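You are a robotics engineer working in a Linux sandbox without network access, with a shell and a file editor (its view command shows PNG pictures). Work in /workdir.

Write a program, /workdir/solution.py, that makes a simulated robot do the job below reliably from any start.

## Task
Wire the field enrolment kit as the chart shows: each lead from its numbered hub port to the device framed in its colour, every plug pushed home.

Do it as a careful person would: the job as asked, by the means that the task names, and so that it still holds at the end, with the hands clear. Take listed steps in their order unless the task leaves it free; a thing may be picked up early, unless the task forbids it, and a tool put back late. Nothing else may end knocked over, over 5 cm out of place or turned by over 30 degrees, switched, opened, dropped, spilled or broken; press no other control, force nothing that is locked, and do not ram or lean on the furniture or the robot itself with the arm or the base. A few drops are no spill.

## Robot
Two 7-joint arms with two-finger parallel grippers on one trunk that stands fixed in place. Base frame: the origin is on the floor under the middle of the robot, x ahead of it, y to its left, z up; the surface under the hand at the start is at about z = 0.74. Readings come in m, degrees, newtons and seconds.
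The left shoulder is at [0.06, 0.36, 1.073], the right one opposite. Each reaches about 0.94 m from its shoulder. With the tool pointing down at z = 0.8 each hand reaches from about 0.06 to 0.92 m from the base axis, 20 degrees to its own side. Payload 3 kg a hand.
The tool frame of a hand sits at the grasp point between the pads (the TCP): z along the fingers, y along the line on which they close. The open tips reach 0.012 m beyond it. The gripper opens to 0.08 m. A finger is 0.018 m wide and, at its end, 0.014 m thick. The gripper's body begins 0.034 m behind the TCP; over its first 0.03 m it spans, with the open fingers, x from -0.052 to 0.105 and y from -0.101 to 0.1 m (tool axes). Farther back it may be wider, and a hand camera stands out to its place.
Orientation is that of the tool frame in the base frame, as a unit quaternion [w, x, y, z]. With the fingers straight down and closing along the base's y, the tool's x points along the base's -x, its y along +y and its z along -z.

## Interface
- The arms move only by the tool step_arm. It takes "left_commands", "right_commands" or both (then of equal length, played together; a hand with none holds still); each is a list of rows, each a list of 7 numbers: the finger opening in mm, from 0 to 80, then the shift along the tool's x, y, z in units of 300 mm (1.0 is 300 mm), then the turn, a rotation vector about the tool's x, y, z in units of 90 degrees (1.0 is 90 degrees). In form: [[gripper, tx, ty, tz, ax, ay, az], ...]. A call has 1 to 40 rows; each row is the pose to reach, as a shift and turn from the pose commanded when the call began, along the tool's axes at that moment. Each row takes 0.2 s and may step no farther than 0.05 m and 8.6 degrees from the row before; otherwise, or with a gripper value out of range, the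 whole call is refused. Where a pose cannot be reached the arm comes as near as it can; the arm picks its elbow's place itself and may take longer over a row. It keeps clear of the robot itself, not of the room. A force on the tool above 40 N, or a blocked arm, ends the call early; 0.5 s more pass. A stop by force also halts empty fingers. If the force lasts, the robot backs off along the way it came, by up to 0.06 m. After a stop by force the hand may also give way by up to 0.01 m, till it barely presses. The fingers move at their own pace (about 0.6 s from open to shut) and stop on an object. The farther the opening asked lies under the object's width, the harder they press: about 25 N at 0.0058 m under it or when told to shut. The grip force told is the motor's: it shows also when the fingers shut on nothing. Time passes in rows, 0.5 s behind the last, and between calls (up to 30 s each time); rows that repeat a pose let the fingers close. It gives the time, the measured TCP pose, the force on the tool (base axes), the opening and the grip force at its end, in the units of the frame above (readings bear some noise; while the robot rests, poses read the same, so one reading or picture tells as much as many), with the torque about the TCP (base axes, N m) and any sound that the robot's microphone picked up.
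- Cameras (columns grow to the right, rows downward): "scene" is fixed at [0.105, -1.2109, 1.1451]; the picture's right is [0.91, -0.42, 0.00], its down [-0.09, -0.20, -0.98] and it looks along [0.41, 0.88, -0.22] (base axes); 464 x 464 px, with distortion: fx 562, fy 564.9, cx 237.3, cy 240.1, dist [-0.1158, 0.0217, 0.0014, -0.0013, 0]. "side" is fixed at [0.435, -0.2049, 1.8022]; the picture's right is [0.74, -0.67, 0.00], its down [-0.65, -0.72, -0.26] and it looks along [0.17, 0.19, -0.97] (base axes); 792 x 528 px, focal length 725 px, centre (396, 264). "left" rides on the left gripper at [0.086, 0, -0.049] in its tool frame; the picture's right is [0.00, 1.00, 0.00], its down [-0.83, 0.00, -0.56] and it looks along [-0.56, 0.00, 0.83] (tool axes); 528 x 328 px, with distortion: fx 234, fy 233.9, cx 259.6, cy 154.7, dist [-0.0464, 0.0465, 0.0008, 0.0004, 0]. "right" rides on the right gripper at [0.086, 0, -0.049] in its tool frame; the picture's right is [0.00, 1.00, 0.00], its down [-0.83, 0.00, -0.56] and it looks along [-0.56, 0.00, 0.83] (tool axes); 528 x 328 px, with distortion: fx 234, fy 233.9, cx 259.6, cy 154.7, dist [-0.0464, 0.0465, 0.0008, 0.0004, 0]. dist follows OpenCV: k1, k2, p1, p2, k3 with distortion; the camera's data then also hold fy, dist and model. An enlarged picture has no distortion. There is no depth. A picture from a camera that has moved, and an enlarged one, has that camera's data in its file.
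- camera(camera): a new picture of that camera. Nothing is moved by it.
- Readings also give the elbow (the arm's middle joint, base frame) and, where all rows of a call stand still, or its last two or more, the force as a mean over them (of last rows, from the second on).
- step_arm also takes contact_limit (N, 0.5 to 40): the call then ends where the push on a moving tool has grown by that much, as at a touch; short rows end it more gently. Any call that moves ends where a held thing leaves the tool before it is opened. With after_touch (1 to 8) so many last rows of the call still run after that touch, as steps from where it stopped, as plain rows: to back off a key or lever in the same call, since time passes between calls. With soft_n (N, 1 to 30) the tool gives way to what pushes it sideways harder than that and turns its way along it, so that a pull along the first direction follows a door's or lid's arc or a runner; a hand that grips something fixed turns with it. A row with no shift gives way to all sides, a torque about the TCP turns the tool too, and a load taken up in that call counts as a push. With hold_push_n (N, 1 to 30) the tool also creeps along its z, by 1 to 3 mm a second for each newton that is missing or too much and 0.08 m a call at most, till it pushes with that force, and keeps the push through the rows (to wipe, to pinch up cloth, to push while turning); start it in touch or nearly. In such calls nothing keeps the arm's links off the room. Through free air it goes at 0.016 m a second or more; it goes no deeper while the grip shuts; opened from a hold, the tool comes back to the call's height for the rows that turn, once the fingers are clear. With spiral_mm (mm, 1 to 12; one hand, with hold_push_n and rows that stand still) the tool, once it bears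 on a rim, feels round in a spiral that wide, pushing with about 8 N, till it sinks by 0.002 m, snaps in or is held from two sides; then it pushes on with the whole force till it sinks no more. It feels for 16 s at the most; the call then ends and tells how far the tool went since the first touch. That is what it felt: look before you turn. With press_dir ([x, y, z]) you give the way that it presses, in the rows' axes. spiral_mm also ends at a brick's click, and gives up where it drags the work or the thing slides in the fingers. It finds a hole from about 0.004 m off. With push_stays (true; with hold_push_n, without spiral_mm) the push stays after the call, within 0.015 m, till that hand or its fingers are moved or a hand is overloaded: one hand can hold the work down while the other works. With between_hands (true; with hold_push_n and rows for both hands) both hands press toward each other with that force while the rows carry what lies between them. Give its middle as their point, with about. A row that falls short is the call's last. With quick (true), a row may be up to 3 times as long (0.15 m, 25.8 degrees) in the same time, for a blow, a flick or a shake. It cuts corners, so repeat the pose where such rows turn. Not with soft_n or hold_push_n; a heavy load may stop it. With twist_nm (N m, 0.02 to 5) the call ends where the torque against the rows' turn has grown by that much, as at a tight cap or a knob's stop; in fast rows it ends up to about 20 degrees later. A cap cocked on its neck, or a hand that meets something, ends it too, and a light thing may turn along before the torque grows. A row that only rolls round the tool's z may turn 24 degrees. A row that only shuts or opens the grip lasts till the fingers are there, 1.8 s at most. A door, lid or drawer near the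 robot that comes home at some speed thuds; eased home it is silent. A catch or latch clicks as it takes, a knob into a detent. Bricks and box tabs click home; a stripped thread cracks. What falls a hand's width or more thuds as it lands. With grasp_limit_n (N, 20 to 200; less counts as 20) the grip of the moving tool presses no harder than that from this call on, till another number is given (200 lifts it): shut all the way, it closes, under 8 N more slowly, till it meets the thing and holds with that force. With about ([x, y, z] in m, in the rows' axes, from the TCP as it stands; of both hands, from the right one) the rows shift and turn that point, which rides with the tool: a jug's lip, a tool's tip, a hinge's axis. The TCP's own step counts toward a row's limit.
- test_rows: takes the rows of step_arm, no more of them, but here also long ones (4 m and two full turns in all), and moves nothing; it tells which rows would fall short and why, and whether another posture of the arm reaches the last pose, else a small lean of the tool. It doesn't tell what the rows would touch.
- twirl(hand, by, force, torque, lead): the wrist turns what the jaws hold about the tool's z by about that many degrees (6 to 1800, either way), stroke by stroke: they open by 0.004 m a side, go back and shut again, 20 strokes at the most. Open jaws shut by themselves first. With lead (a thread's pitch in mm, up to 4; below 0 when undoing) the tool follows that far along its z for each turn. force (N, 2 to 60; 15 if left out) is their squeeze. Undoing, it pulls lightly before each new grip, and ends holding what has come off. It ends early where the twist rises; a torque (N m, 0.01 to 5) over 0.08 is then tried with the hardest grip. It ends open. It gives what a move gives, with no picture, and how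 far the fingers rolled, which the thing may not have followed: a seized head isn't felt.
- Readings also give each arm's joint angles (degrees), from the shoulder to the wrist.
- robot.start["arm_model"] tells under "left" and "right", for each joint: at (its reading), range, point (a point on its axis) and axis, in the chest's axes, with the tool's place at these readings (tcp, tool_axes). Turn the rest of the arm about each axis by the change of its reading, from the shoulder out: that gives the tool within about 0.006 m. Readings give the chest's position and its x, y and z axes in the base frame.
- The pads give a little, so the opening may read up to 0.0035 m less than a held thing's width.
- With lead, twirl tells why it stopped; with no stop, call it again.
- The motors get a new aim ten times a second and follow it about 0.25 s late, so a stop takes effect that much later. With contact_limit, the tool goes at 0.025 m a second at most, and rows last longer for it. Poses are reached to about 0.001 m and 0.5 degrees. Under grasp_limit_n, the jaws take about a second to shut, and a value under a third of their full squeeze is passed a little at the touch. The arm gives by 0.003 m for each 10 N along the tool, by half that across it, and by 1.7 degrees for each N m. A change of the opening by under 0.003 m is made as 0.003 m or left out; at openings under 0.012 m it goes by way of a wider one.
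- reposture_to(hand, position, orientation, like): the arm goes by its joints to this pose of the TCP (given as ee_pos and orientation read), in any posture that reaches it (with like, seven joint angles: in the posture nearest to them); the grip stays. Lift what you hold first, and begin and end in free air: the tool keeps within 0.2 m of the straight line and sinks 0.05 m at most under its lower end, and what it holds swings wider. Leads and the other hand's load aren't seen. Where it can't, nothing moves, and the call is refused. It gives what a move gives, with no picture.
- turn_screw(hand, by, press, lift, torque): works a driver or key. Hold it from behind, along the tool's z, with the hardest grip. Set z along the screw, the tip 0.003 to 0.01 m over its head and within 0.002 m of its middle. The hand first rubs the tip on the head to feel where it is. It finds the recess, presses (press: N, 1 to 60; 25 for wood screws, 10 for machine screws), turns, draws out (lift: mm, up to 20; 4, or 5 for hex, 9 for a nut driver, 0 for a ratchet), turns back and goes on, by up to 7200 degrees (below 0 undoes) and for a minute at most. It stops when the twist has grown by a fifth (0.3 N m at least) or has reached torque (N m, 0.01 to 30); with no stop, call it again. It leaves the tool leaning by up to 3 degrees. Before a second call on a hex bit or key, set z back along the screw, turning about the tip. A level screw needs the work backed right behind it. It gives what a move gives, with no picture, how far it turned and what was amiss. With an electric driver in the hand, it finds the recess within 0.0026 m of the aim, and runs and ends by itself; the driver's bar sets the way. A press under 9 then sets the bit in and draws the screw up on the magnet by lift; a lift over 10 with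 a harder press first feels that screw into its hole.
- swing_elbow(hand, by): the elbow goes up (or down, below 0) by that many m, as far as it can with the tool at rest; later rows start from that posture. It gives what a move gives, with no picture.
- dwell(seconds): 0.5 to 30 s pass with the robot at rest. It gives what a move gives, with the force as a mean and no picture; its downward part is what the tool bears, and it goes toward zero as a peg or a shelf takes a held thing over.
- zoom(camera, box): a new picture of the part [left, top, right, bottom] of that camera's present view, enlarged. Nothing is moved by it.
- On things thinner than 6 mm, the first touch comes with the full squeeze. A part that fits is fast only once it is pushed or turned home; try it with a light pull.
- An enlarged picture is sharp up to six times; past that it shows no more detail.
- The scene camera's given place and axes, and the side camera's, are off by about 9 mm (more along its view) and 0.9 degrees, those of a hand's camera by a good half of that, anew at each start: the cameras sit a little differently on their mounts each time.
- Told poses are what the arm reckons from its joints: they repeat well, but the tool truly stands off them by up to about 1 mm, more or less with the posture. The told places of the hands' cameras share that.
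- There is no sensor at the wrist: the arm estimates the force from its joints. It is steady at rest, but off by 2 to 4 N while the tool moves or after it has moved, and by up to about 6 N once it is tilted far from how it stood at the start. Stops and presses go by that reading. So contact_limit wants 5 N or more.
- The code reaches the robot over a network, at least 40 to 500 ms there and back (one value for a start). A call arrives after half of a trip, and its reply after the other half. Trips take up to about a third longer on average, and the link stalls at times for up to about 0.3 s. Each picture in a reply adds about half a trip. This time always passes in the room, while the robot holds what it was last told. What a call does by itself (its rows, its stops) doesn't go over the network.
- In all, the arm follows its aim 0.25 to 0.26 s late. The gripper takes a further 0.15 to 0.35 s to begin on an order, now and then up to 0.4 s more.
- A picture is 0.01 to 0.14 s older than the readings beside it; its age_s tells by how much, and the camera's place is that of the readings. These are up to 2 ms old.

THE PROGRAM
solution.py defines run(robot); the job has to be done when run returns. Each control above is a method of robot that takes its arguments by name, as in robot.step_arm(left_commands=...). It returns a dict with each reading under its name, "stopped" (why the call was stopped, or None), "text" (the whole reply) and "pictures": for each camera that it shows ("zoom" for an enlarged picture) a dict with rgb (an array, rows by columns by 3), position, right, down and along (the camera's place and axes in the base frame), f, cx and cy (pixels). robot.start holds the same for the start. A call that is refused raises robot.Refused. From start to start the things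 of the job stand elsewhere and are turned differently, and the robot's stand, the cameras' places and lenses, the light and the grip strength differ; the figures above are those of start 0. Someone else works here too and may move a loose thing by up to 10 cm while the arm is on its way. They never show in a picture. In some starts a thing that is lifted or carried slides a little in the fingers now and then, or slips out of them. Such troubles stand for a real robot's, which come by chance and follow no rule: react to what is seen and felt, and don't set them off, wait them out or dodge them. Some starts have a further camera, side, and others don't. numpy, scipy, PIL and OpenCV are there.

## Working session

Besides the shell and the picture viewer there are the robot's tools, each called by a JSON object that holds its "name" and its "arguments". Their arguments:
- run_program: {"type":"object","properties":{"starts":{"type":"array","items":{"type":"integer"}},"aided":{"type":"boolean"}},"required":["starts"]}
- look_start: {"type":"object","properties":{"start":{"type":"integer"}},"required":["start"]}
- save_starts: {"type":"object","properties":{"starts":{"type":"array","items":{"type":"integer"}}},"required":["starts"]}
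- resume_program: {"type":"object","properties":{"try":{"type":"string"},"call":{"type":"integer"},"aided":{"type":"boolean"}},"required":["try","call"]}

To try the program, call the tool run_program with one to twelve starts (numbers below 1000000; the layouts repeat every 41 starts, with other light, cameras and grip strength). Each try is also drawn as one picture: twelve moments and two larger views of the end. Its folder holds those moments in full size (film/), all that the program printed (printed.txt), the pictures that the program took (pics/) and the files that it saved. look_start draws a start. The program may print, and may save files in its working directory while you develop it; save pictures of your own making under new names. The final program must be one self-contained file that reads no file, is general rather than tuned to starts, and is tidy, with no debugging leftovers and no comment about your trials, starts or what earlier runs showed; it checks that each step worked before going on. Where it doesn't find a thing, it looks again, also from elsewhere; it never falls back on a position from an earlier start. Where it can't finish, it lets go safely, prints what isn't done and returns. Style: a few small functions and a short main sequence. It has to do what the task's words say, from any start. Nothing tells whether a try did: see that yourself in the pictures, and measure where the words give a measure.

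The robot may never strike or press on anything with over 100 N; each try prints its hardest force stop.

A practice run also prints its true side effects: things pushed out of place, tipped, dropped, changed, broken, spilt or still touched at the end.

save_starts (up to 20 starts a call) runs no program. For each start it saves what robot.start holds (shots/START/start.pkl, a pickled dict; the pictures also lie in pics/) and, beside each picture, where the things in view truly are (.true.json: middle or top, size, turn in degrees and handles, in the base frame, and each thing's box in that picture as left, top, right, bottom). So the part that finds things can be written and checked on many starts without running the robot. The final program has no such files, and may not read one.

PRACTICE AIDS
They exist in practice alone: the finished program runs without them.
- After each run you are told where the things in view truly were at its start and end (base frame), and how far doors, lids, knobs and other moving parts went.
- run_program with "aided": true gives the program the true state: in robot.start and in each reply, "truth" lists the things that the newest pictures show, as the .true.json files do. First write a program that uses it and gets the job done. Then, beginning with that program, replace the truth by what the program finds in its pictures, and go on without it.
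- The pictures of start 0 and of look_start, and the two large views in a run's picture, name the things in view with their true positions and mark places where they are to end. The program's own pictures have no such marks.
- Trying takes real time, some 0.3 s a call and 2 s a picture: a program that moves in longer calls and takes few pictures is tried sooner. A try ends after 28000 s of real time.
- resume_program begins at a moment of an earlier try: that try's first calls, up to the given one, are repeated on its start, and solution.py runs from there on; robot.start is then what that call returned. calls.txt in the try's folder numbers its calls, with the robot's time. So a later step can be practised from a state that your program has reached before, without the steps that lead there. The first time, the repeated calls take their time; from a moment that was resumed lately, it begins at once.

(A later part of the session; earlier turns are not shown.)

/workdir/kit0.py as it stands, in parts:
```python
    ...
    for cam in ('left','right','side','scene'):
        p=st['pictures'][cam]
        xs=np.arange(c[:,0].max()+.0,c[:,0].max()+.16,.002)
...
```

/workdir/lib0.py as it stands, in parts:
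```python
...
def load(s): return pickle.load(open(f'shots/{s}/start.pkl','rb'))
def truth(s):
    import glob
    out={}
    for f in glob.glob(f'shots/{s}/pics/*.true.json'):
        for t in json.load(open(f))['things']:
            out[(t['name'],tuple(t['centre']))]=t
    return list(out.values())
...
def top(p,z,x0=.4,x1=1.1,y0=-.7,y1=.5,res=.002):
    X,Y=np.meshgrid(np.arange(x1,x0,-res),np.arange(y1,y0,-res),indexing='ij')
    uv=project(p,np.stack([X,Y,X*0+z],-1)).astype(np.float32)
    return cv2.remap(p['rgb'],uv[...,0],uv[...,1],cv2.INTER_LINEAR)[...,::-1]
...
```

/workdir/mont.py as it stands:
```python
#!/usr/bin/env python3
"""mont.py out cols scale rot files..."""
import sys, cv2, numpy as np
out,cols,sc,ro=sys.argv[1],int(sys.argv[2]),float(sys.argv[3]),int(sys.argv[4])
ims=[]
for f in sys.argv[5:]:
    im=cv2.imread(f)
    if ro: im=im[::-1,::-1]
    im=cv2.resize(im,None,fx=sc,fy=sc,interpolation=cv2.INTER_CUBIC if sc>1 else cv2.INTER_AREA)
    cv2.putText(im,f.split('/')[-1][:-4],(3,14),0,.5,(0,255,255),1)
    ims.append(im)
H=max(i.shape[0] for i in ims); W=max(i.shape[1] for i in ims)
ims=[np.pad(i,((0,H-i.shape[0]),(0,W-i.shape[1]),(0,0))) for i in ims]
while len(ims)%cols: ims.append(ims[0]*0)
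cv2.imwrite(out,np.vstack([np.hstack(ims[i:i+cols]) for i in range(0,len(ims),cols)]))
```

```bash
cd /workdir; python mont.py v/m.png 3 1 1 runs/009_start0/{a1,a2,c2,d2,e1,e2}.png; cat runs/009_start0/printed.txt | cut -c1-220; ls start0/pics shots/0/pics; python -c "
import json
d=json.load(open('shots/0/pics/000_side.true.json'))
for t in d['things']: print(t)
"
```

```text
left [0.7461, 0.142, 0.7552, 0.0, 25.0, 0.0] err [-0.6, 0.5, -0.2, 0.1, 0.1, 0.1] F [-3.2, 0.7, 1.9] open 0.0 t 4.1 2.3
   T white plug [([0.661, 0.18, 0.745], 0.0, 90, [0.74, 0.751]), ([0.754, -0.355, 0.745], -179.0, 90, [0.74, 0.751])]
   T white plug [([0.66, 0.18, 0.745], 4.0, 90, [0.74, 0.751]), ([0.754, -0.355, 0.745], -179.0, 90, [0.74, 0.751])]
left [0.7601, 0.254, 0.7642, 0.0, 25.0, 0.0] err [-1.0, 0.2, 1.9, 0.1, -0.0, -0.0] F [-1.4, 1.7, 1.7] open 0.0 t 12.9 1.7
   > stopped in row 4 (left hand): the force on the tool changed by as much as was asked; the commanded pose now li
   T orange plug [([0.757, 0.254, 0.745], -1.0, 90, [0.74, 0.751]), ([0.741, -0.29, 0.748], 177.0, 90, [0.74, 0.756])]
   T orange plug [([0.757, 0.254, 0.745], -1.0, 90, [0.74, 0.751]), ([0.741, -0.29, 0.748], 177.0, 90, [0.74, 0.756])]
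left [0.7546, 0.205, 0.7552, 0.0, 25.0, 0.0] err [1.0, 0.2, 2.4, -0.0, -0.0, -0.2] F [-1.6, 1.4, 0.0] open 0.0 t 21.0 2.8
   > stopped in row 4 (left hand): the force on the tool changed by as much as was asked; the commanded pose now li
   T orange plug [([0.693, 0.251, 0.745], 3.0, 90, [0.74, 0.751]), ([0.74, -0.291, 0.748], 178.0, 90, [0.74, 0.756])]
   T orange plug [([0.693, 0.251, 0.745], 3.0, 90, [0.74, 0.751]), ([0.74, -0.291, 0.748], 178.0, 90, [0.74, 0.756])]
left [0.55, 0.35, 1.0, 0.0, 0.0, -0.2239] err [-1.0, -0.5, -0.4, -0.2, 0.1, -0.1] F [0.0, -0.6, -1.0] open 0.0 t 27.4 0.9
right [0.7508, -0.41, 0.755, 0.0, 22.0, 0.0] err [-0.5, 0.5, -0.1, -0.0, -0.1, 0.0] F [1.2, 0.1, -2.3] open 0.0 t 31.7 1.9
   T yellow plug [([0.64, 0.061, 0.745], 6.0, 90, [0.74, 0.751]), ([0.644, -0.472, 0.745], 167.0, 90, [0.74, 0.751])]
   T yellow plug [([0.64, 0.061, 0.745], 6.0, 90, [0.74, 0.751]), ([0.644, -0.472, 0.745], 166.0, 90, [0.74, 0.751])]
right [0.7628, -0.332, 0.755, 0.0, 22.0, 0.0] err [0.5, 0.7, 10.6, -0.0, 0.0, 0.0] F [0.5, 1.4, -0.1] open 0.0 t 40.0 2.0
   > stopped in row 4 (right hand): the force on the tool changed by as much as was asked; the commanded pose now l
   T white plug [([0.656, 0.18, 0.745], 11.0, 90, [0.74, 0.751]), ([0.752, -0.355, 0.745], 180.0, 90, [0.74, 0.751])]
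   T white plug [([0.656, 0.18, 0.745], 11.0, 90, [0.74, 0.751]), ([0.752, -0.355, 0.745], 180.0, 90, [0.74, 0.751])]
right [0.72, -0.46, 0.78, 0.0, 0.0, 0.0] err [-0.2, 0.3, -0.4, 0.1, -0.2, 0.1] F [1.0, -1.6, 0.7] open 0.016 t 47.1 1.3
right [0.725, -0.445, 0.78, 0.0, 0.0, 0.0] err [-0.6, -0.2, -0.1, 0.1, -0.2, 0.1] F [0.4, -0.2, -1.7] open 0.016 t 48.0 0.8
right [0.75, -0.445, 0.78, 0.0, 0.0, 0.0] err [-0.5, 0.2, -0.3, 0.1, -0.2, 0.1] F [-1.7, -0.3, -0.4] open 0.016 t 50.4 1.5
right [0.725, -0.455, 0.78, 0.0, 0.0, 0.0] err [-0.4, 0.1, -0.3, 0.1, -0.2, 0.1] F [-0.9, 0.2, -0.2] open 0.016 t 51.9 0.5
right [0.75, -0.455, 0.78, 0.0, 0.0, 0.0] err [-0.8, 0.3, -0.9, 0.1, -0.2, 0.1] F [-0.8, -1.0, 0.4] open 0.016 t 54.3 1.5
right [0.725, -0.465, 0.78, 0.0, 0.0, 0.0] err [-0.5, 0.3, -0.1, 0.1, -0.2, 0.1] F [-0.6, -1.1, -2.6] open 0.016 t 55.8 0.5
right [0.75, -0.465, 0.78, 0.0, 0.0, 0.0] err [-0.2, -0.4, -0.5, 0.1, -0.2, 0.1] F [-2.0, -1.4, -1.8] open 0.016 t 58.1 1.4
right [0.725, -0.475, 0.78, 0.0, 0.0, 0.0] err [-0.6, 0.7, 0.0, 0.1, -0.1, 0.1] F [1.0, 1.4, -0.9] open 0.016 t 59.6 0.5
right [0.75, -0.475, 0.78, 0.0, 0.0, 0.0] err [-0.4, 0.0, -0.4, 0.1, -0.2, 0.1] F [1.4, -0.1, 0.0] open 0.016 t 62.0 1.5
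shots/0/pics:
000_left.json
000_left.png
000_left.true.json
000_right.json
000_right.png
000_right.true.json
000_scene.json
000_scene.png
000_scene.true.json
000_side.json
000_side.png
000_side.true.json

start0/pics:
000_left.json
000_left.png
000_right.json
000_right.png
000_scene.json
000_scene.png
000_side.json
000_side.png
{'name': 'red lead', 'centre': [0.596, -0.178, 0.743], 'corners': [[0.607, -0.428, 0.746], [0.607, -0.428, 0.746], [0.578, 0.07, 0.746], [0.578, 0.07, 0.746]], 'top_z': 0.747, 'box': [344, 254, 531, 437]}
{'name': 'red plug', 'centre': [0.572, 0.092, 0.746], 'size': [0.012, 0.012, 0.05], 'yaw': 15.0, 'tilt': 89, 'foot_top_z': [0.74, 0.752], 'box': [318, 237, 346, 256]}
{'name': 'red plug', 'centre': [0.607, -0.451, 0.746], 'size': [0.012, 0.012, 0.05], 'yaw': -178.0, 'tilt': 90, 'foot_top_z': [0.74, 0.752]}
{'name': 'green lead', 'centre': [0.574, -0.031, 0.743], 'corners': [[0.532, -0.277, 0.745], [0.611, 0.216, 0.745], [0.611, 0.216, 0.745], [0.532, -0.277, 0.745]], 'top_z': 0.746, 'box': [298, 174, 446, 405]}
{'name': 'green plug', 'centre': [0.613, 0.239, 0.745], 'size': [0.017, 0.011, 0.049], 'yaw': -6.0, 'tilt': 90, 'foot_top_z': [0.74, 0.751], 'box': [279, 150, 301, 176]}
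{'name': 'green plug', 'centre': [0.531, -0.299, 0.745], 'size': [0.017, 0.011, 0.049], 'yaw': 178.0, 'tilt': 90, 'foot_top_z': [0.74, 0.751]}
{'name': 'orange lead', 'centre': [0.753, -0.018, 0.743], 'corners': [[0.744, -0.268, 0.748], [0.744, -0.268, 0.748], [0.758, 0.232, 0.745], [0.758, 0.232, 0.745]], 'top_z': 0.748, 'box': [363, 111, 581, 346]}
{'name': 'orange plug', 'centre': [0.759, 0.254, 0.745], 'size': [0.017, 0.011, 0.049], 'yaw': -2.0, 'tilt': 90, 'foot_top_z': [0.74, 0.751], 'box': [346, 88, 365, 113]}
{'name': 'orange plug', 'centre': [0.742, -0.291, 0.748], 'size': [0.017, 0.011, 0.049], 'yaw': 175.0, 'tilt': 90, 'foot_top_z': [0.74, 0.756], 'box': [578, 345, 605, 374]}
{'name': 'yellow lead', 'centre': [0.693, -0.207, 0.743], 'corners': [[0.74, -0.449, 0.745], [0.74, -0.449, 0.745], [0.644, 0.036, 0.745], [0.644, 0.036, 0.745]], 'top_z': 0.746, 'box': [391, 243, 670, 442]}
{'name': 'yellow plug', 'centre': [0.64, 0.058, 0.745], 'size': [0.017, 0.011, 0.049], 'yaw': 9.0, 'tilt': 90, 'foot_top_z': [0.74, 0.751], 'box': [365, 221, 393, 245]}
{'name': 'yellow plug', 'centre': [0.738, -0.471, 0.745], 'size': [0.017, 0.011, 0.049], 'yaw': 175.0, 'tilt': 90, 'foot_top_z': [0.74, 0.751], 'box': [667, 440, 695, 473]}
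{'name': 'white lead', 'centre': [0.743, -0.09, 0.743], 'corners': [[0.752, -0.34, 0.745], [0.752, -0.34, 0.745], [0.736, 0.16, 0.745], [0.736, 0.16, 0.745]], 'top_z': 0.746, 'box': [382, 150, 619, 379]}
{'name': 'white plug', 'centre': [0.735, 0.182, 0.745], 'size': [0.017, 0.011, 0.049], 'yaw': 2.0, 'tilt': 90, 'foot_top_z': [0.74, 0.751], 'box': [359, 128, 384, 152]}
{'name': 'white plug', 'centre': [0.752, -0.363, 0.745], 'size': [0.017, 0.011, 0.049], 'yaw': -179.0, 'tilt': 90, 'foot_top_z': [0.74, 0.751], 'box': [617, 377, 646, 406]}
{'name': 'blue lead', 'centre': [0.694, -0.1, 0.744], 'corners': [[0.694, -0.35, 0.746], [0.694, -0.35, 0.746], [0.695, 0.15, 0.746], [0.695, 0.15, 0.746]], 'top_z': 0.747, 'box': [367, 170, 596, 412]}
```

View /workdir/v/m.png

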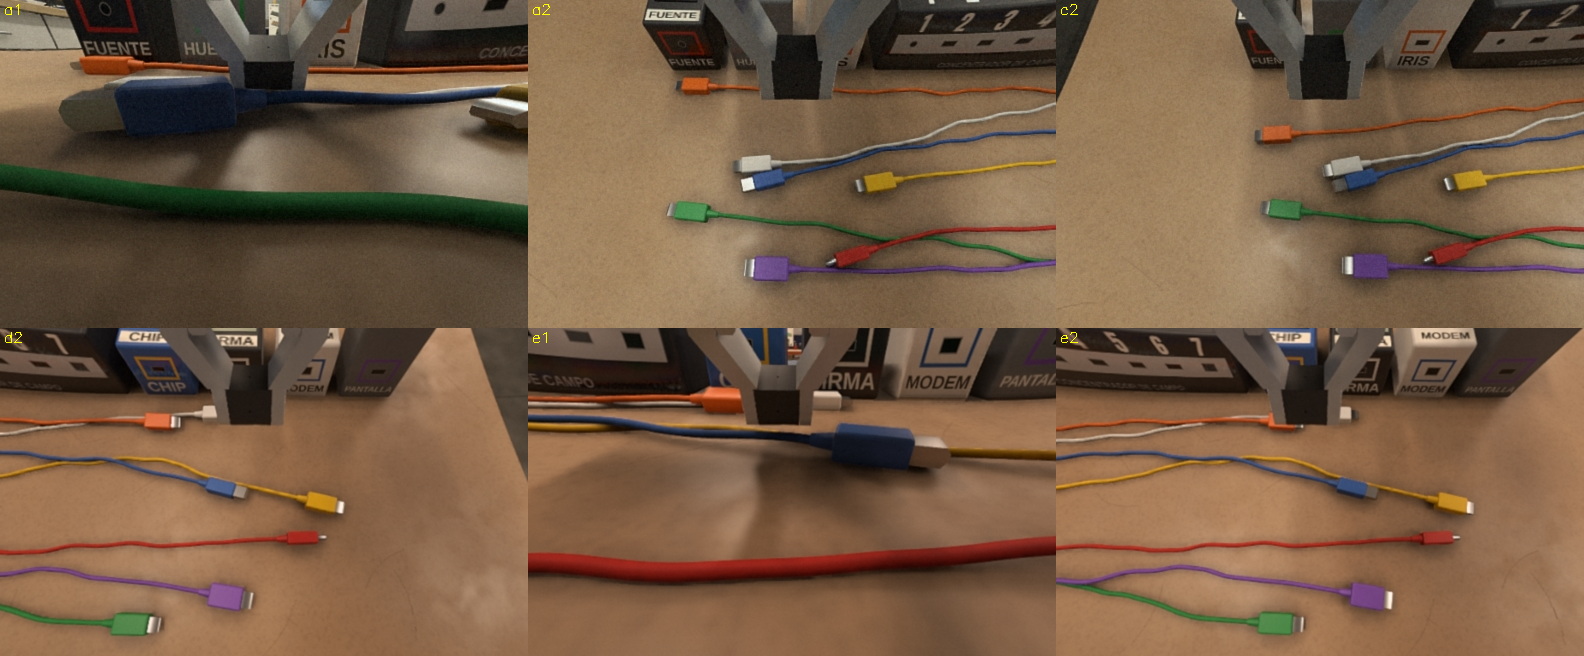

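View /workdir/shots/0/pics/000_side.png

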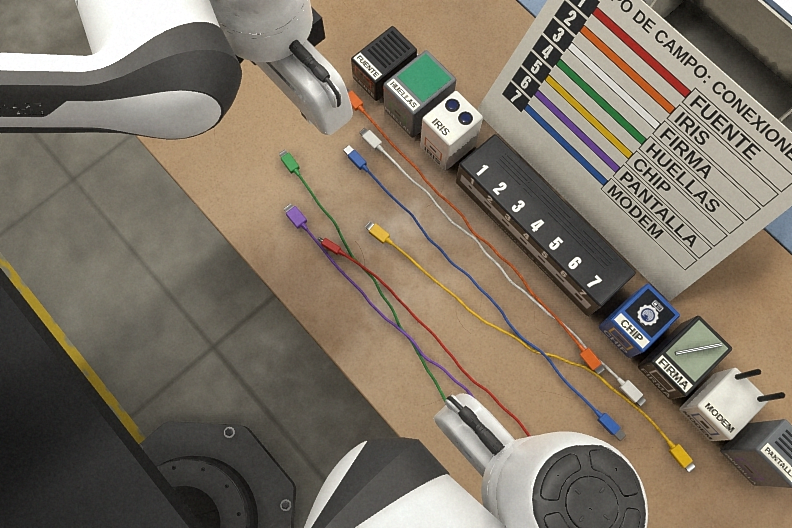

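```bash
cd /workdir; cat > tab.py <<'E'
from lib0 import *
K=pickle.load(open('kit0.pkl','rb'))
for s in range(40):
    T=truth(s); _,x,y,_=K[s]
    out=[]
    for c in ('orange','white','blue','yellow','red','green'):
        if c=='blue':
            bl=[t for t in T if t['name']=='blue lead'][0]
            q=sorted({tuple(q) for q in bl['corners']},key=lambda q:-q[1])
            out.append('b '+' '.join('%3d@%4d    '%((x-a[0])*1000,(a[1]-y)*1000+np.sign(a[1]-y)*22) for a in (q[0],q[-1])))
        else:
            q=sorted([t for t in T if t['name']==c+' plug'],key=lambda t:-t['centre'][1])
            out.append(c[0]+' '+' '.join('%3d@%4d%+3d%s'%((x-t['centre'][0])*1000,(t['centre'][1]-y)*1000,(t['yaw']+90)%180-90,'^' if t['centre'][2]>.7472 else ' ') for t in q))
    print('%2d %.2f %+.2f|'%(s,x,y),'|'.join(out))
E
python tab.py
```

```text
 0 0.78 -0.10| o  22@ 353 -2   39@-191 -5^|w  46@ 281 +2   29@-263 +1 |b  86@ 271      87@-272    |y 141@ 157 +9   43@-371 -5 |r 209@ 191+15  174@-352 +2 |g 168@ 338 -6  250@-199 -2 
 1 0.74 -0.05| o 126@ 254 +2  112@-289 +8 |w  82@ 273-18   78@-260 -8 |b  48@ 378     101@-162    |y 175@ 310 +4  164@-230+12 |r 182@ 203 +5  143@-339 -1 |g 279@ 350 +1  272@-194 +1 
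 2 0.68 +0.00| o  22@ 173 +0   23@-371 +0 |w  35@ 256 -1   40@-288 -1 |b  84@ 270      84@-273    |y 173@ 311 +4  147@-229 +1 |r  99@ 378 -9  178@-156 +0 |g 250@ 275 -2  265@-267 -2 
 3 0.73 +0.05| o 109@ 198 +1   70@-345 +5 |w  50@ 366 -2   69@-178 -2 |b  14@ 298       9@-245    |y 121@ 298 -3  146@-245 -3 |r 183@ 271 -4  183@-273 +0 |g 266@ 278 -1  275@-266 -1 
 4 0.78 +0.00| o 110@ 279 +0  109@-265 +0 |w  22@ 183 +2    6@-361 +2 |b  82@ 193      95@-350    |y 154@ 295 +0  153@-249 +0 |r 182@ 380 +1  176@-165 +1 |g 279@ 253 +1  273@-291 +1 
 5 0.79 +0.11| o  18@ 182 -5  104@-350 +5 |w 112@ 263 +2   62@-268 +0 |b  65@ 335      22@-203    |y 155@ 281 +0  151@-263 +0 |r 236@ 338 +4  194@-205 +4 |g 254@ 180 -7  245@-358 -1 
 6 0.74 -0.01| o 123@ 280 +0  123@-264 +0 |w  48@ 338 +2   41@-204 -2 |b  90@ 280      90@-263    |y  22@ 172 -2   79@-369 -6 |r 191@ 179 -3  215@-365 -3 |g 173@ 386-14  270@-133 -5 
 7 0.68 +0.09| o  92@ 291 -2  115@-252 -2 |w  83@ 355 +3   47@-187 +4 |b  35@ 179      23@-364    |y  32@ 336 +4  159@-183-16 |r 170@ 186 +5  126@-357 +5 |g 225@ 353 +5  276@-160+28 
 8 0.63 -0.09| o 134@ 352 +2  117@-192 +2 |w  52@ 229 -4   87@-312 -4 |b  70@ 142      40@-399    |y 160@ 271 +2  146@-272 +2 |r 184@ 192 +2  165@-352 +2 |g 255@ 285 -2  272@-258 -2 
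 9 0.63 +0.00| o  34@ 340 -1   42@-203 -7 |w  68@ 182 +1   70@-361 -5 |b  70@ 386      97@-156    |y 131@ 342 -3  155@-201 -3 |r 182@ 146 -3  213@-398 -3 |g 221@ 339 -7  287@-201 -7 
10 0.68 +0.05| o  44@ 351 -8  129@-186-10 |w  10@ 237 -1   19@-307 -1 |b  91@ 194     104@-348    |y 147@ 271 +0  147@-273 +0 |r 179@ 272 +0  179@-273 +0 |g 192@ 374 -8  265@-165 -8 
11 0.58 +0.50| o  21@ 169 +1   16@-375 +1 |w  62@ 241 +1  120@-298 -1 |b 100@ 172      97@-368    |y 112@ 340 +7   30@-197 +7 |r 186@ 175 +5  139@-368 +5 |g 273@ 257 +3  287@-287 -2 
12 0.79 -0.01| o  96@ 357-14  131@-185 -4 |w  70@ 188 -2   85@-355 -6 |b  86@ 276      91@-266    |y 183@ 314 +2  166@-230 +2 |r 223@ 392 +3  191@-152 +3 |g 288@ 205 +7  218@-335 +7 
13 0.69 +0.04| o 136@ 362+11   45@-174 +4 |w  29@ 256 +0   28@-289 -1 |b  77@ 270      94@-267    |y 149@ 183 +4  112@-360 +4 |r 210@ 205 +1  198@-340 +1 |g 272@ 241 -3  299@-303 -3 
14 0.74 -0.04| o 125@ 273 +4  111@-270 +1 |w  47@ 264 -7   56@-279 +0 |b 114@ 360      43@-174    |y  22@ 161-19  107@-360-10 |r 189@ 267 +0  189@-278 +0 |g 271@ 221 +1  265@-323 +1 
15 0.64 +0.05| o  93@ 311 -2  114@-233 -2 |w  18@ 237 -3   56@-306 -5 |b  93@ 128      29@-402    |y 168@ 173 -3  194@-370-11 |r  32@ 168 -1  107@-368 -7 |g 252@ 347 +0  248@-197 +0 
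16 0.74 -0.05| o 119@ 235 +2  104@-309 +1 |w  60@ 192 +2   38@-351 +2 |b  25@ 368      24@-175    |y 167@ 255 -1  179@-289 -1 |r 124@ 384 -2  144@-160 -2 |g 242@ 152 -4  272@-391 -3 
17 0.78 -0.05| o 111@ 174 +4   73@-367 -1 |w  42@ 285 -2   48@-259 -1 |b  88@ 273     107@-266    |y  22@ 171 -8  117@-356 -3 |r 184@ 275 +0  184@-270 +0 |g 228@ 353 -6  287@-188 -6 
18 0.68 +0.05| o  49@ 351 -6  111@-189 -6 |w  96@ 359 +2   28@-180 +7 |b  85@ 287      83@-250    |y 165@ 270 +1  155@-274 +1 |r 175@ 187 -1  189@-357 -1 |g 288@ 188 +2  272@-356 +2 
19 0.58 +0.09| o  80@ 389 +5   35@-153 +7 |w  48@ 283 +4   14@-261 +0 |b  92@ 174      54@-368    |y 163@ 342 +2  144@-201 +2 |r 228@ 355 +4  190@-186 +4 |g 261@ 310 +1  251@-234 +1 
20 0.59 -0.10| o 100@ 281 -2  118@-262 -2 |w  64@ 181 +1   44@-363 +2 |b  85@ 188      85@-355    |y 135@ 289 -2  151@-255 -2 |r 166@ 358 -3  192@-186 -3 |g 263@ 289 -3  294@-254 -3 
21 0.64 -0.00| o  14@ 354-11   96@-180 +4 |w  87@ 354 +6   52@-189 +4 |b  90@ 273      87@-268    |y 143@ 195 +1  108@-348 +2 |r 204@ 203 -4  161@-337 +5 |g 295@ 205 +6  234@-336 +6 
22 0.74 -0.00| o 144@ 172 -1  156@-371 -1 |w  64@ 267 +2   41@-274 +3 |b 107@ 352      36@-184    |y 160@ 282 -2  179@-262 -2 |r  24@ 163 -9  121@-371-10 |g 181@ 170-32  238@-357 +1 
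23 0.64 -0.11| o  92@ 380 +0  126@-161 -4 |w  24@ 239 -7   84@-301 -6 |b 158@ 362      39@-166    |y 124@ 292-12  148@-251 -1 |r 221@ 372 +2  201@-172 +2 |g 282@ 271 +1  301@-272 -2 
24 0.79 -0.05| o 154@ 366 +2  160@-173-19 |w  55@ 300 +3   30@-244 +3 |b  92@ 271      92@-272    |y 162@ 260 +0  175@-283 -2 |r 194@ 183 +2  101@-352 +7 |g 259@ 283 -2  281@-261 -2 
25 0.68 -0.05| o  68@ 183 +4   85@-360 -5 |w  27@ 272 +2   22@-272 +0 |b  88@ 273      88@-270    |y 163@ 182 -1  169@-362 -1 |r 256@ 363 +8  180@-176 +8 |g 297@ 257 +3  270@-285 -2 
26 0.68 -0.10| o  35@ 351-21  132@-182 -9 |w  44@ 263 -2   72@-277 +4 |b  32@ 153     123@-375    |y 145@ 269 -2  159@-274 -1 |r 110@ 350-16   28@-167 +4 |g 293@ 326 +3  265@-217 +3 
27 0.74 +0.05| o  47@ 342 -4  135@-194-12 |w  75@ 218+20   35@-316 +5 |b 110@ 178     122@-363    |y 113@ 318 +3   24@-215 +3 |r 190@ 268 +0  190@-277 +0 |g 217@ 371 -4  253@-172 -4 
28 0.73 -0.16| o 118@ 303 -6  106@-238 +1 |w   8@ 195 -3   76@-344 -7 |b  10@ 366      27@-177    |y  72@ 382+12  146@-125+22 |r 183@ 281 +0  183@-264 +0 |g 224@ 358 -5  271@-184 -5 
29 0.73 -0.05| o 105@ 280 +0  108@-264 +0 |w  58@ 275 +7   11@-263 -8 |b  24@ 354      22@-185    |y  10@ 167 -5   50@-374 -3 |r 180@ 276 +0  180@-269 +0 |g 234@ 356+19  261@-168 +3 
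30 0.78 -0.00| o  24@ 199 +0   77@-340 -5 |w  95@ 288 +8   54@-251+14 |b  99@ 157      11@-376    |y 155@ 344-13  146@-175-24 |r 106@ 373-10  198@-164-10 |g 256@ 191 +5  211@-349 +5 
31 0.63 -0.00| o 138@ 353+11   56@-183 -1 |w  46@ 291 +2   24@-252 +2 |b  21@ 172     135@-358    |y 139@ 252 -1  149@-291 -1 |r 185@ 274 +0  185@-271 +0 |g 291@ 166 +4  256@-377 +4 
32 0.64 +0.10| o 120@ 307 +0  100@-237 +6 |w  18@ 194 -2   41@-349 -2 |b  35@ 359      45@-184    |y 175@ 143 +8  102@-396 +8 |r 199@ 355 +1  189@-190 +1 |g 233@ 239-16  269@-289 +5 
33 0.73 -0.00| o 110@ 172 +5   61@-369 +5 |w  69@ 363 +5   24@-179 +5 |b  84@ 276      84@-267    |y 135@ 288 +0  140@-256 +0 |r  37@ 198 -9  120@-341 -9 |g 278@ 364 +0  277@-180 +0 
34 0.64 -0.05| o 114@ 296 -1  121@-248 -1 |w  66@ 216 -3   92@-327 -3 |b  48@ 346      45@-197    |y 151@ 265 -2  167@-279 -2 |r  85@ 372 -2  108@-172 -2 |g 185@ 346 -6  263@-187 +2 
35 0.65 -0.05| o  31@ 242-28^ 132@-276 +0 |w  95@ 321+12   92@-208+18 |b  45@ 196     108@-338    |y 180@ 260 +0  180@-284 +0 |r 137@ 333 +9   24@-198+11 |g 239@ 213-16  297@-327 -4 
36 0.63 +0.04| o 120@ 280 +0  120@-264 +0 |w  38@ 330 +0   36@-214 +0 |b  87@ 280      87@-263    |y 148@ 352 -8  149@-190 -3 |r 188@ 193 +2  168@-351 +2 |g 164@ 356-11  288@-172 -3 
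37 0.54 -0.06| o 108@ 370 +8   24@-167 +9 |w  74@ 218 -2   85@-325 -3 |b 148@ 355     110@-186    |y 155@ 282 +0  155@-262 +0 |r 178@ 206 -1  246@-325 +0 |g 270@ 189+10  181@-347+14 
38 0.54 -0.05| o 110@ 297 +1   20@-231 -5 |w  64@ 167 +1   63@-377 +0 |b  59@ 387     102@-154    |y 161@ 235 +4  119@-308 +4 |r 180@ 164 +4  145@-380 +4 |g 250@ 157 +2  256@-386 +0 
39 0.69 +0.05| o 124@ 273 +0  123@-272 +0 |w  34@ 301 +1   22@-241 -9 |b  91@ 272      91@-271    |y 109@ 360 -4   67@-161-24 |r 194@ 172 -4  235@-370 -5 |g 301@ 241 +1  288@-302 +1 
```

```bash
cd /workdir; python - <<'E'
from lib0 import *
K=pickle.load(open('kit0.pkl','rb'))
ims=[]
for s in range(40):
    st=load(s)
    if 'side' in st['pictures']:
        _,x,y,_=K[s]
        im=top(st['pictures']['side'],.745,x-.34,x+.06,y-.5,y+.5,.002).copy()
        cv2.putText(im,str(s),(3,14),0,.5,(0,255,255),1)
        ims.append(im[:200,:500])
print(len(ims))
while len(ims)%3: ims.append(ims[0]*0)
ims=ims[:15]
cv2.imwrite('v/m.png',np.vstack([np.hstack(ims[i:i+3]) for i in range(0,len(ims),3)]))
E
```

```text
40
```

View /workdir/v/m.png

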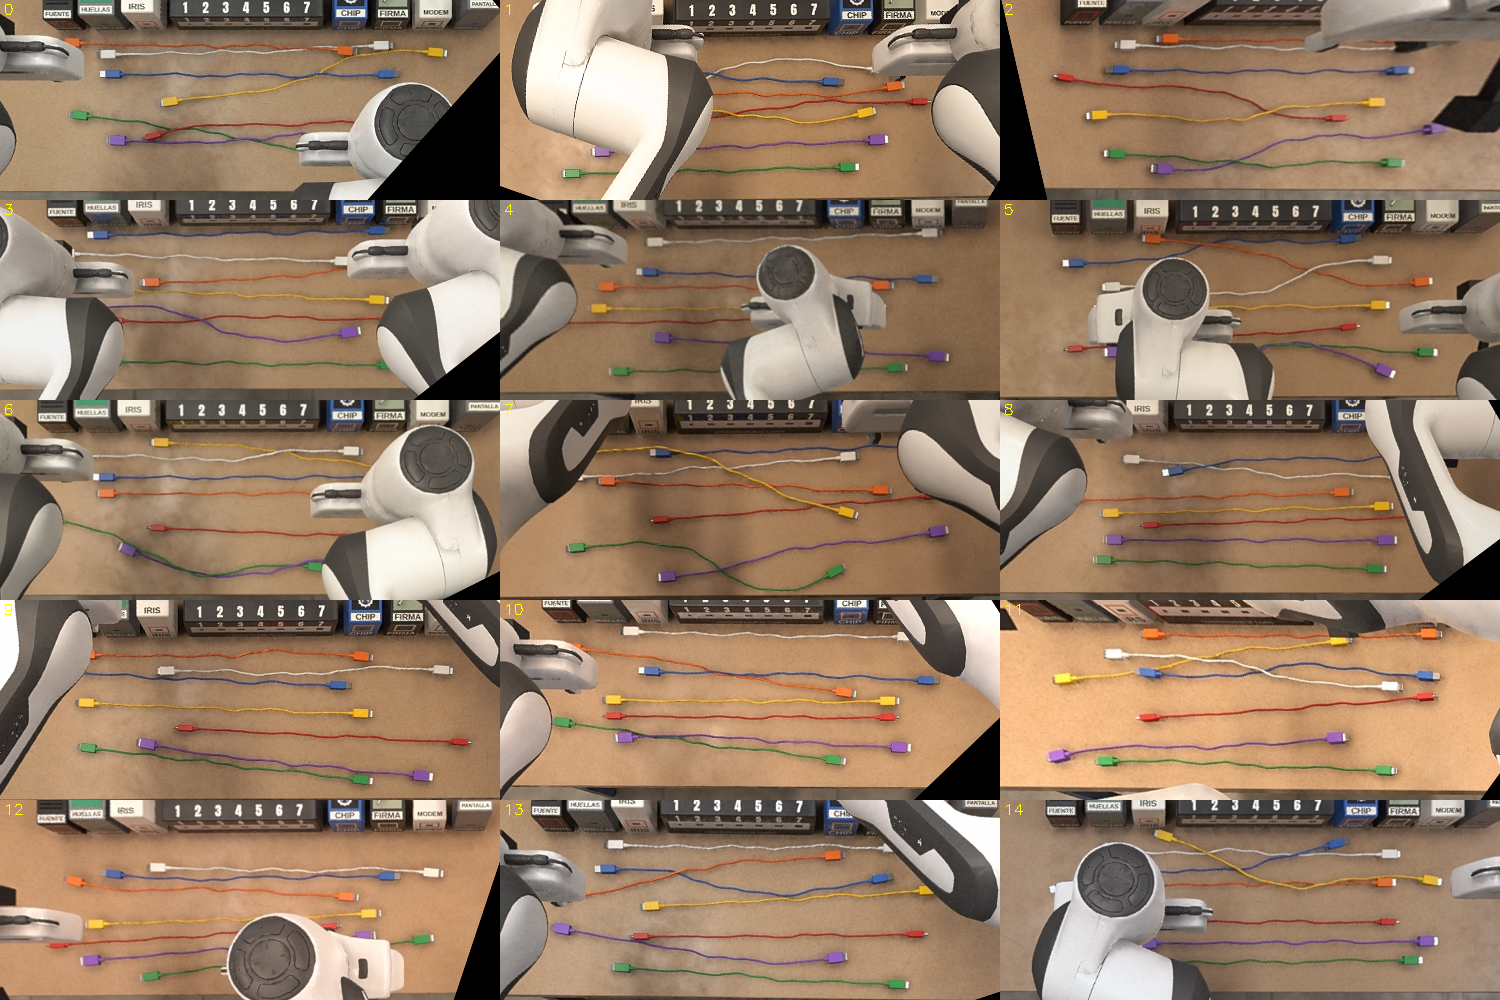

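```bash
cd /workdir; ls runs/003_start0/*.png runs/004_start0/*.png runs/006_start0/*.png runs/007_start0/*.png| xargs -n1 basename | tr '\n' ' '; sed -n '/^def run/,$p' runs/006_start0/solution.py; sed -n '/^def run/,$p' runs/004_start0/solution.py
```

```text
a0.png a1.png a2.png a3.png b0.png b1.png c0.png c1.png c2.png c3.png film.png s0.png s1.png z0.png z1.png z2.png z3.png zb0.png zb1.png film.png left_cal0.png left_cal1.png left_cal10.png left_cal2.png left_cal3.png left_cal4.png left_cal5.png left_cal6.png left_cal7.png left_cal8.png left_cal9.png left_fin0.png left_fin16.png left_fin40.png left_fin80.png plug0.png plug1.png plug2.png probe.png right_cal0.png right_cal1.png right_cal10.png right_cal2.png right_cal3.png right_cal4.png right_cal5.png right_cal6.png right_cal7.png right_cal8.png right_cal9.png right_fin0.png right_fin16.png right_fin40.png right_fin80.png after.png after2.png down.png film.png held0.png held1.png held2.png home1.png home2.png near0.png near1.png near2.png pre.png side1.png side2.png touch1.png touch2.png film.png p2.png p4.png p6.png s2.png s4.png s6.png def run(robot):
    r=R(robot); h='right'
    r.go('left',[0.45,0.45,1.05],DOWN)
    pitch=15; back=.006
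    p,Rm=tcp_for((.640,.058),99,pitch,back)
    L=robot.test_rows(right_commands=[[80,0,0,0,0,0,0],[80,-2,1,.5,0,0,0],[80,0,0,0,0,0,-1.6]]); print({k:v for k,v in L.items() if k!='pictures'})
    r.go(h,p+[0,0,.06],Rm,grip=30,hold=1)
    r.cam(h,'pre')
    r.go(h,p+[0,0,.01],Rm,hold=1)
    r.go(h,p,Rm,step=.004,hold=1)
    r.cam(h,'down')
    L=r.go(h,p,Rm,grip=0,hold=4); say(L)
    r.zoom(h,[200,165,330,246],'held0')
    r.go(h,p+[0,0,.04],Rm,hold=1)
    r.zoom(h,[200,165,330,246],'held1')
    e=p[2]-.7455; face=.7845; reach=back+.015+.009
    q=np.array([face-reach-.012,-.138,.78+e])
    r.go(h,q+[-.04,0,0],ori(0,pitch),hold=1)
    r.zoom(h,[200,165,330,246],'held2'); r.cam('side','side1')
    r.go(h,q,ori(0,pitch),hold=2)
    r.cam(h,'near0'); r.zoom(h,[200,165,330,246],'near1'); r.zoom('scene',[250,230,370,350],'near2')
    L=r.go(h,q+[.024,0,0],ori(0,pitch),step=.002,contact_limit=7); say(L)
    r.zoom(h,[200,165,330,246],'touch1'); r.zoom('scene',[270,240,350,320],'touch2')
    d=(ori(0,pitch).T@[1,0,0]).tolist()
    L=r.last=robot.step_arm(right_commands=[[0,0,0,0,0,0,0]]*10,hold_push_n=22,spiral_mm=4,press_dir=d); say(L); print(L['right_ee_pos'],L['right_ft_force'],L['t'])
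    r.zoom(h,[200,165,330,246],'home1'); r.zoom('scene',[270,240,350,320],'home2')
    p=r.pose(h)[0]
    r.go(h,p,grip=24,hold=4)
    r.go(h,p+[-.01,0,.05],hold=1)
    L=r.cam(h,'after'); r.zoom('scene',[270,240,350,320],'after2'); r.cam('side','side2')
def run(robot):
    r=R(robot)
    r.go('left',[0.5,0.45,1.05],DOWN)
    for h,yc in (('right',-0.08),('left',-0.02)):
        s=1 if h=='left' else -1
        r.go(h,[0.6,yc,0.95],DOWN)
        for i,(yaw,pitch,roll,d,dy) in enumerate([(0,15,0,.22,0),(35,15,0,.22,0),(-35,15,0,.22,0),(0,0,0,.22,0),(0,25,0,.22,0),(0,15,20,.22,0),(0,15,-20,.22,0),(0,15,0,.22,.06),(0,15,0,.22,-.06),(0,15,0,.32,0),(0,15,0,.19,0)]):
            aim(r,h,[.788,yc+dy,.79],ori(yaw,pitch,roll),d)
            r.zoom(h,[100,50,420,249],f'{h}_cal{i}')
        r.go(h,[0.55,s*0.3,0.92],DOWN)
        r.go(h,[0.58,(0.36 if h=='left' else -0.56),0.80],ori(0,-10))
        for g in (80,40,16,0):
            r.go(h,r.pose(h)[0],grip=g,hold=4)
            r.zoom(h,[110,170,410,328] if g>20 else [200,200,330,281],f'{h}_fin{g}')
        p=r.pose(h)[0]
        r.go(h,[p[0],p[1],0.77],DOWN,hold=1)
        L=r.go(h,[p[0],p[1],0.74],DOWN,step=.002,contact_limit=6); print(L['text'])
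        r.go(h,[p[0],p[1],0.95],DOWN,grip=80)
        if h=='right':
            r.go(h,[0.72,-0.51,0.80],DOWN,grip=16,hold=2)
            L=r.go(h,[0.79,-0.51,0.785],DOWN,step=.002,contact_limit=6); print(L['text'])
            r.zoom('scene',[340,200,464,380],'probe')
            r.go(h,[0.70,-0.51,0.80],ori(0,15),hold=2)
            for n,(P,yaw) in enumerate([((.607,-.451),-90),((.531,-.299),-90),((.694,-.372),-90)]):
                r.go(h,[P[0]-.03,P[1],0.88],DOWN,grip=80)
                aim(r,h,[*P,.746],ori(0,-20),.125)
                r.zoom(h,[200,115,330,196],f'plug{n}')
                r.go(h,[P[0]-.03,P[1],0.88],DOWN,grip=80)
            r.go(h,[0.5,-0.45,1.05],DOWN)
```

```bash
cd /workdir; python mont.py v/m.png 3 1 1 runs/006_start0/{pre,held0,held1,held2,near1,touch1}.png runs/003_start0/{a0,b0,c0}.png runs/004_start0/{right_cal0,right_cal9,plug2}.png
```

```text
(no output)
```

View /workdir/v/m.png

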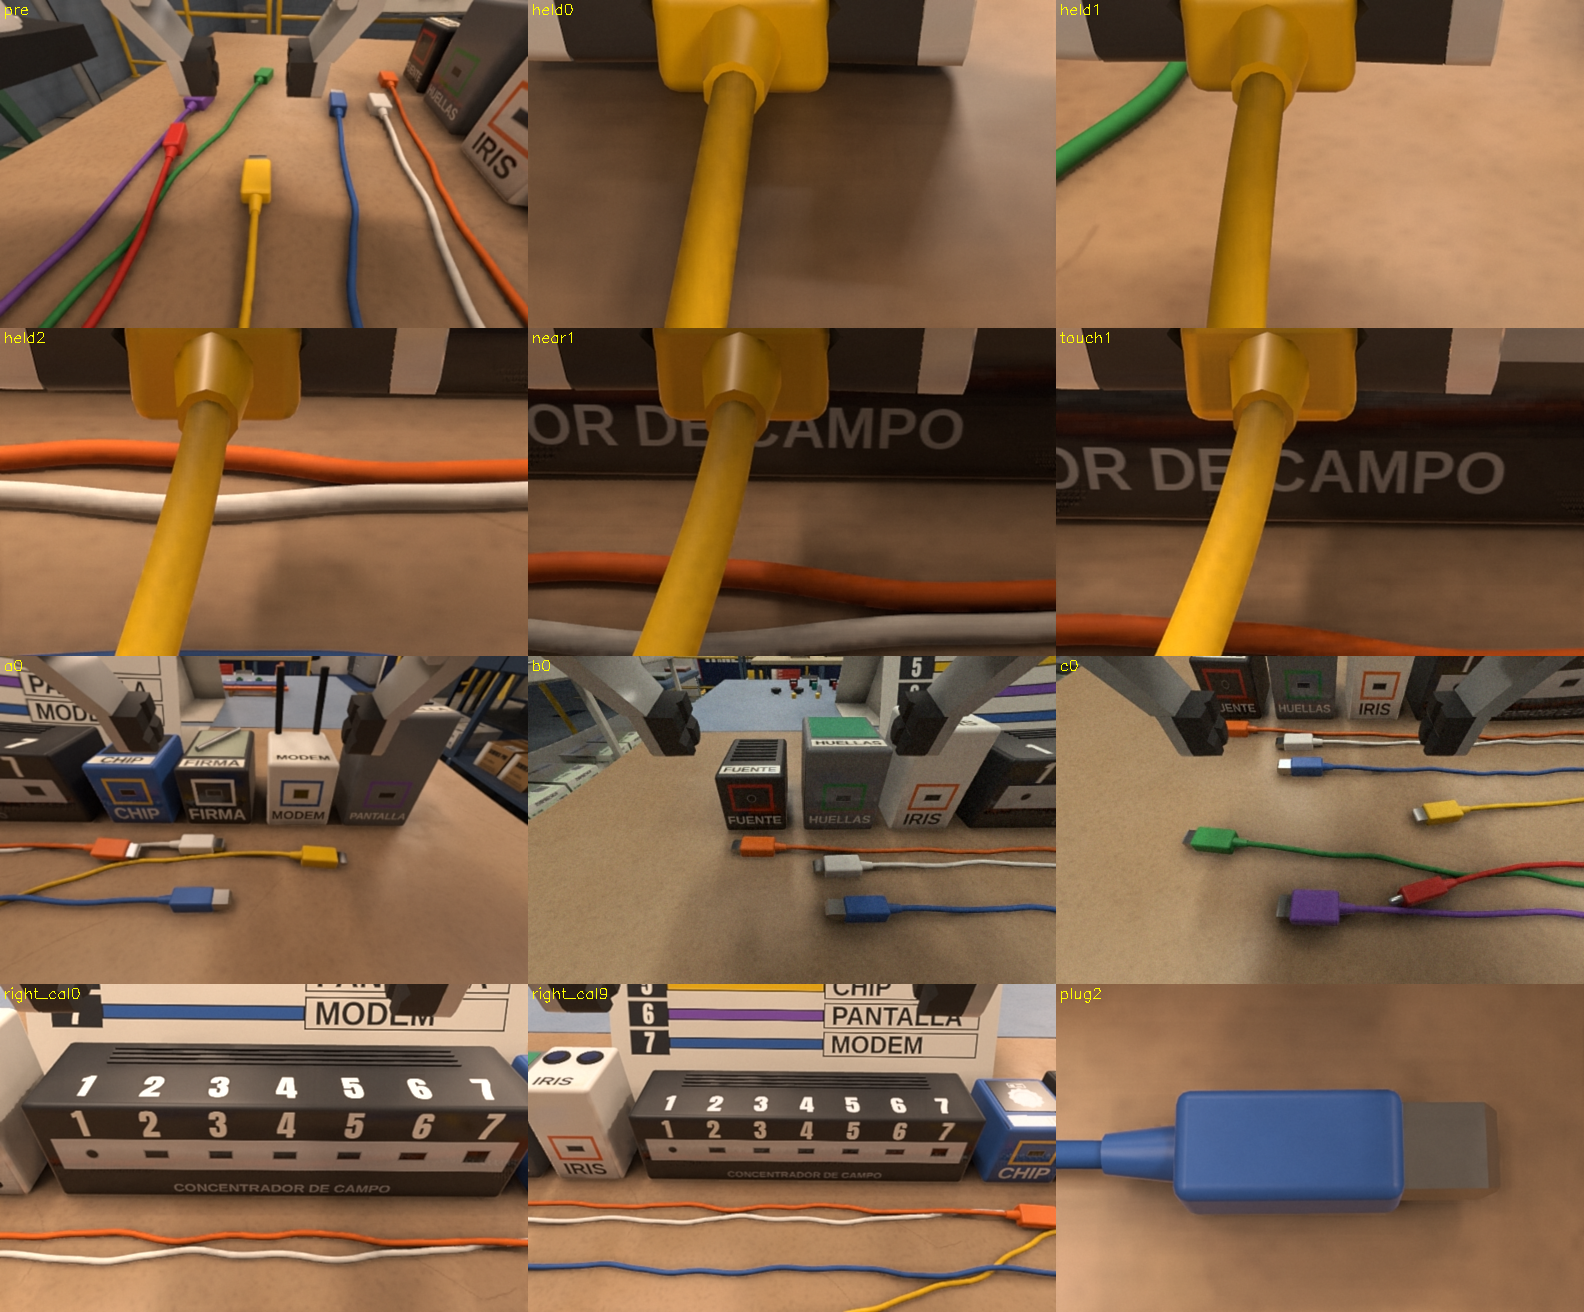

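```bash
cd /workdir; cat > col0.py <<'E'
from lib0 import *
K=pickle.load(open('kit0.pkl','rb'))
import colorsys
im=np.full((900,900,3),255,np.uint8); im2=im.copy()
tabs=[]
for s in range(40):
    st=load(s); _,x,y,_=K[s]
    for cam in ('left','right'):
        p=st['pictures'][cam]
        t=top(p,.745,x-.3,x-.02,y-.42,y+.42,.002)[...,::-1].astype(np.float32)
        ok=t.sum(2)>0
        if ok.mean()<.15: continue
        tab=np.median(t[ok],0); tabs.append(tab)
        px=t[ok][::40]
        n=(px+4)/(tab+4); m=n.mean(1); v=n/m[:,None]
        a=(v[:,0]-v[:,2])/2**.5; b=(2*v[:,1]-v[:,0]-v[:,2])/6**.5
        for q,aa,bb,mm in zip(px,a,b,m):
            c=tuple(int(k) for k in q[::-1])
            cv2.circle(im,(int(450+aa*250),int(450-bb*250)),1,c,-1)
            cv2.circle(im2,(int(450+aa*250),int(850-mm*300)),1,c,-1)
        g=cv2.erode((np.hypot(*[(lambda v:( (v[...,0]-v[...,2])/2**.5,(2*v[...,1]-v[...,0]-v[...,2])/6**.5))(((t+4)/(tab+4))/((t+4)/(tab+4)).mean(2,keepdims=True))][0])>.17).astype(np.uint8),np.ones((5,5),np.uint8))>0
        px=t[g&ok]; px=px[px.max(1)>40][::3]
        n=(px+4)/(tab+4); m=n.mean(1); v=n/m[:,None]
        a=(v[:,0]-v[:,2])/2**.5; b=(2*v[:,1]-v[:,0]-v[:,2])/6**.5
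        for q,aa,bb,mm in zip(px,a,b,m):
            c=tuple(int(k) for k in q[::-1])
            cv2.circle(im,(int(450+aa*250),int(450-bb*250)),1,c,-1)
            cv2.circle(im2,(int(450+aa*250),int(850-mm*300)),1,c,-1)
for k in range(-3,4):
    cv2.line(im,(450+k*125,0),(450+k*125,900),(200,200,200)); cv2.line(im,(0,450+k*125),(900,450+k*125),(200,200,200))
    cv2.line(im2,(450+k*125,0),(450+k*125,900),(200,200,200))
for k in range(6): cv2.line(im2,(0,850-k*150),(900,850-k*150),(200,200,200))
cv2.imwrite('v/m.png',np.hstack([im,im2]))
tabs=np.array(tabs); print(np.percentile(tabs,[0,10,50,90,100],axis=0)); print(np.percentile(tabs/tabs[:,1:2],[0,10,50,90,100],axis=0))
E
python col0.py
```

```text
[[126.   93.   67. ]
 [133.5 105.5  76.5]
 [158.5 121.   90. ]
 [189.  148.5 111. ]
 [216.  173.  132. ]]
[[1.17241383 1.         0.70078743]
 [1.23371845 1.         0.71231675]
 [1.29136467 1.         0.74074072]
 [1.35672516 1.         0.78508535]
 [1.38938057 1.         0.83035713]]
```

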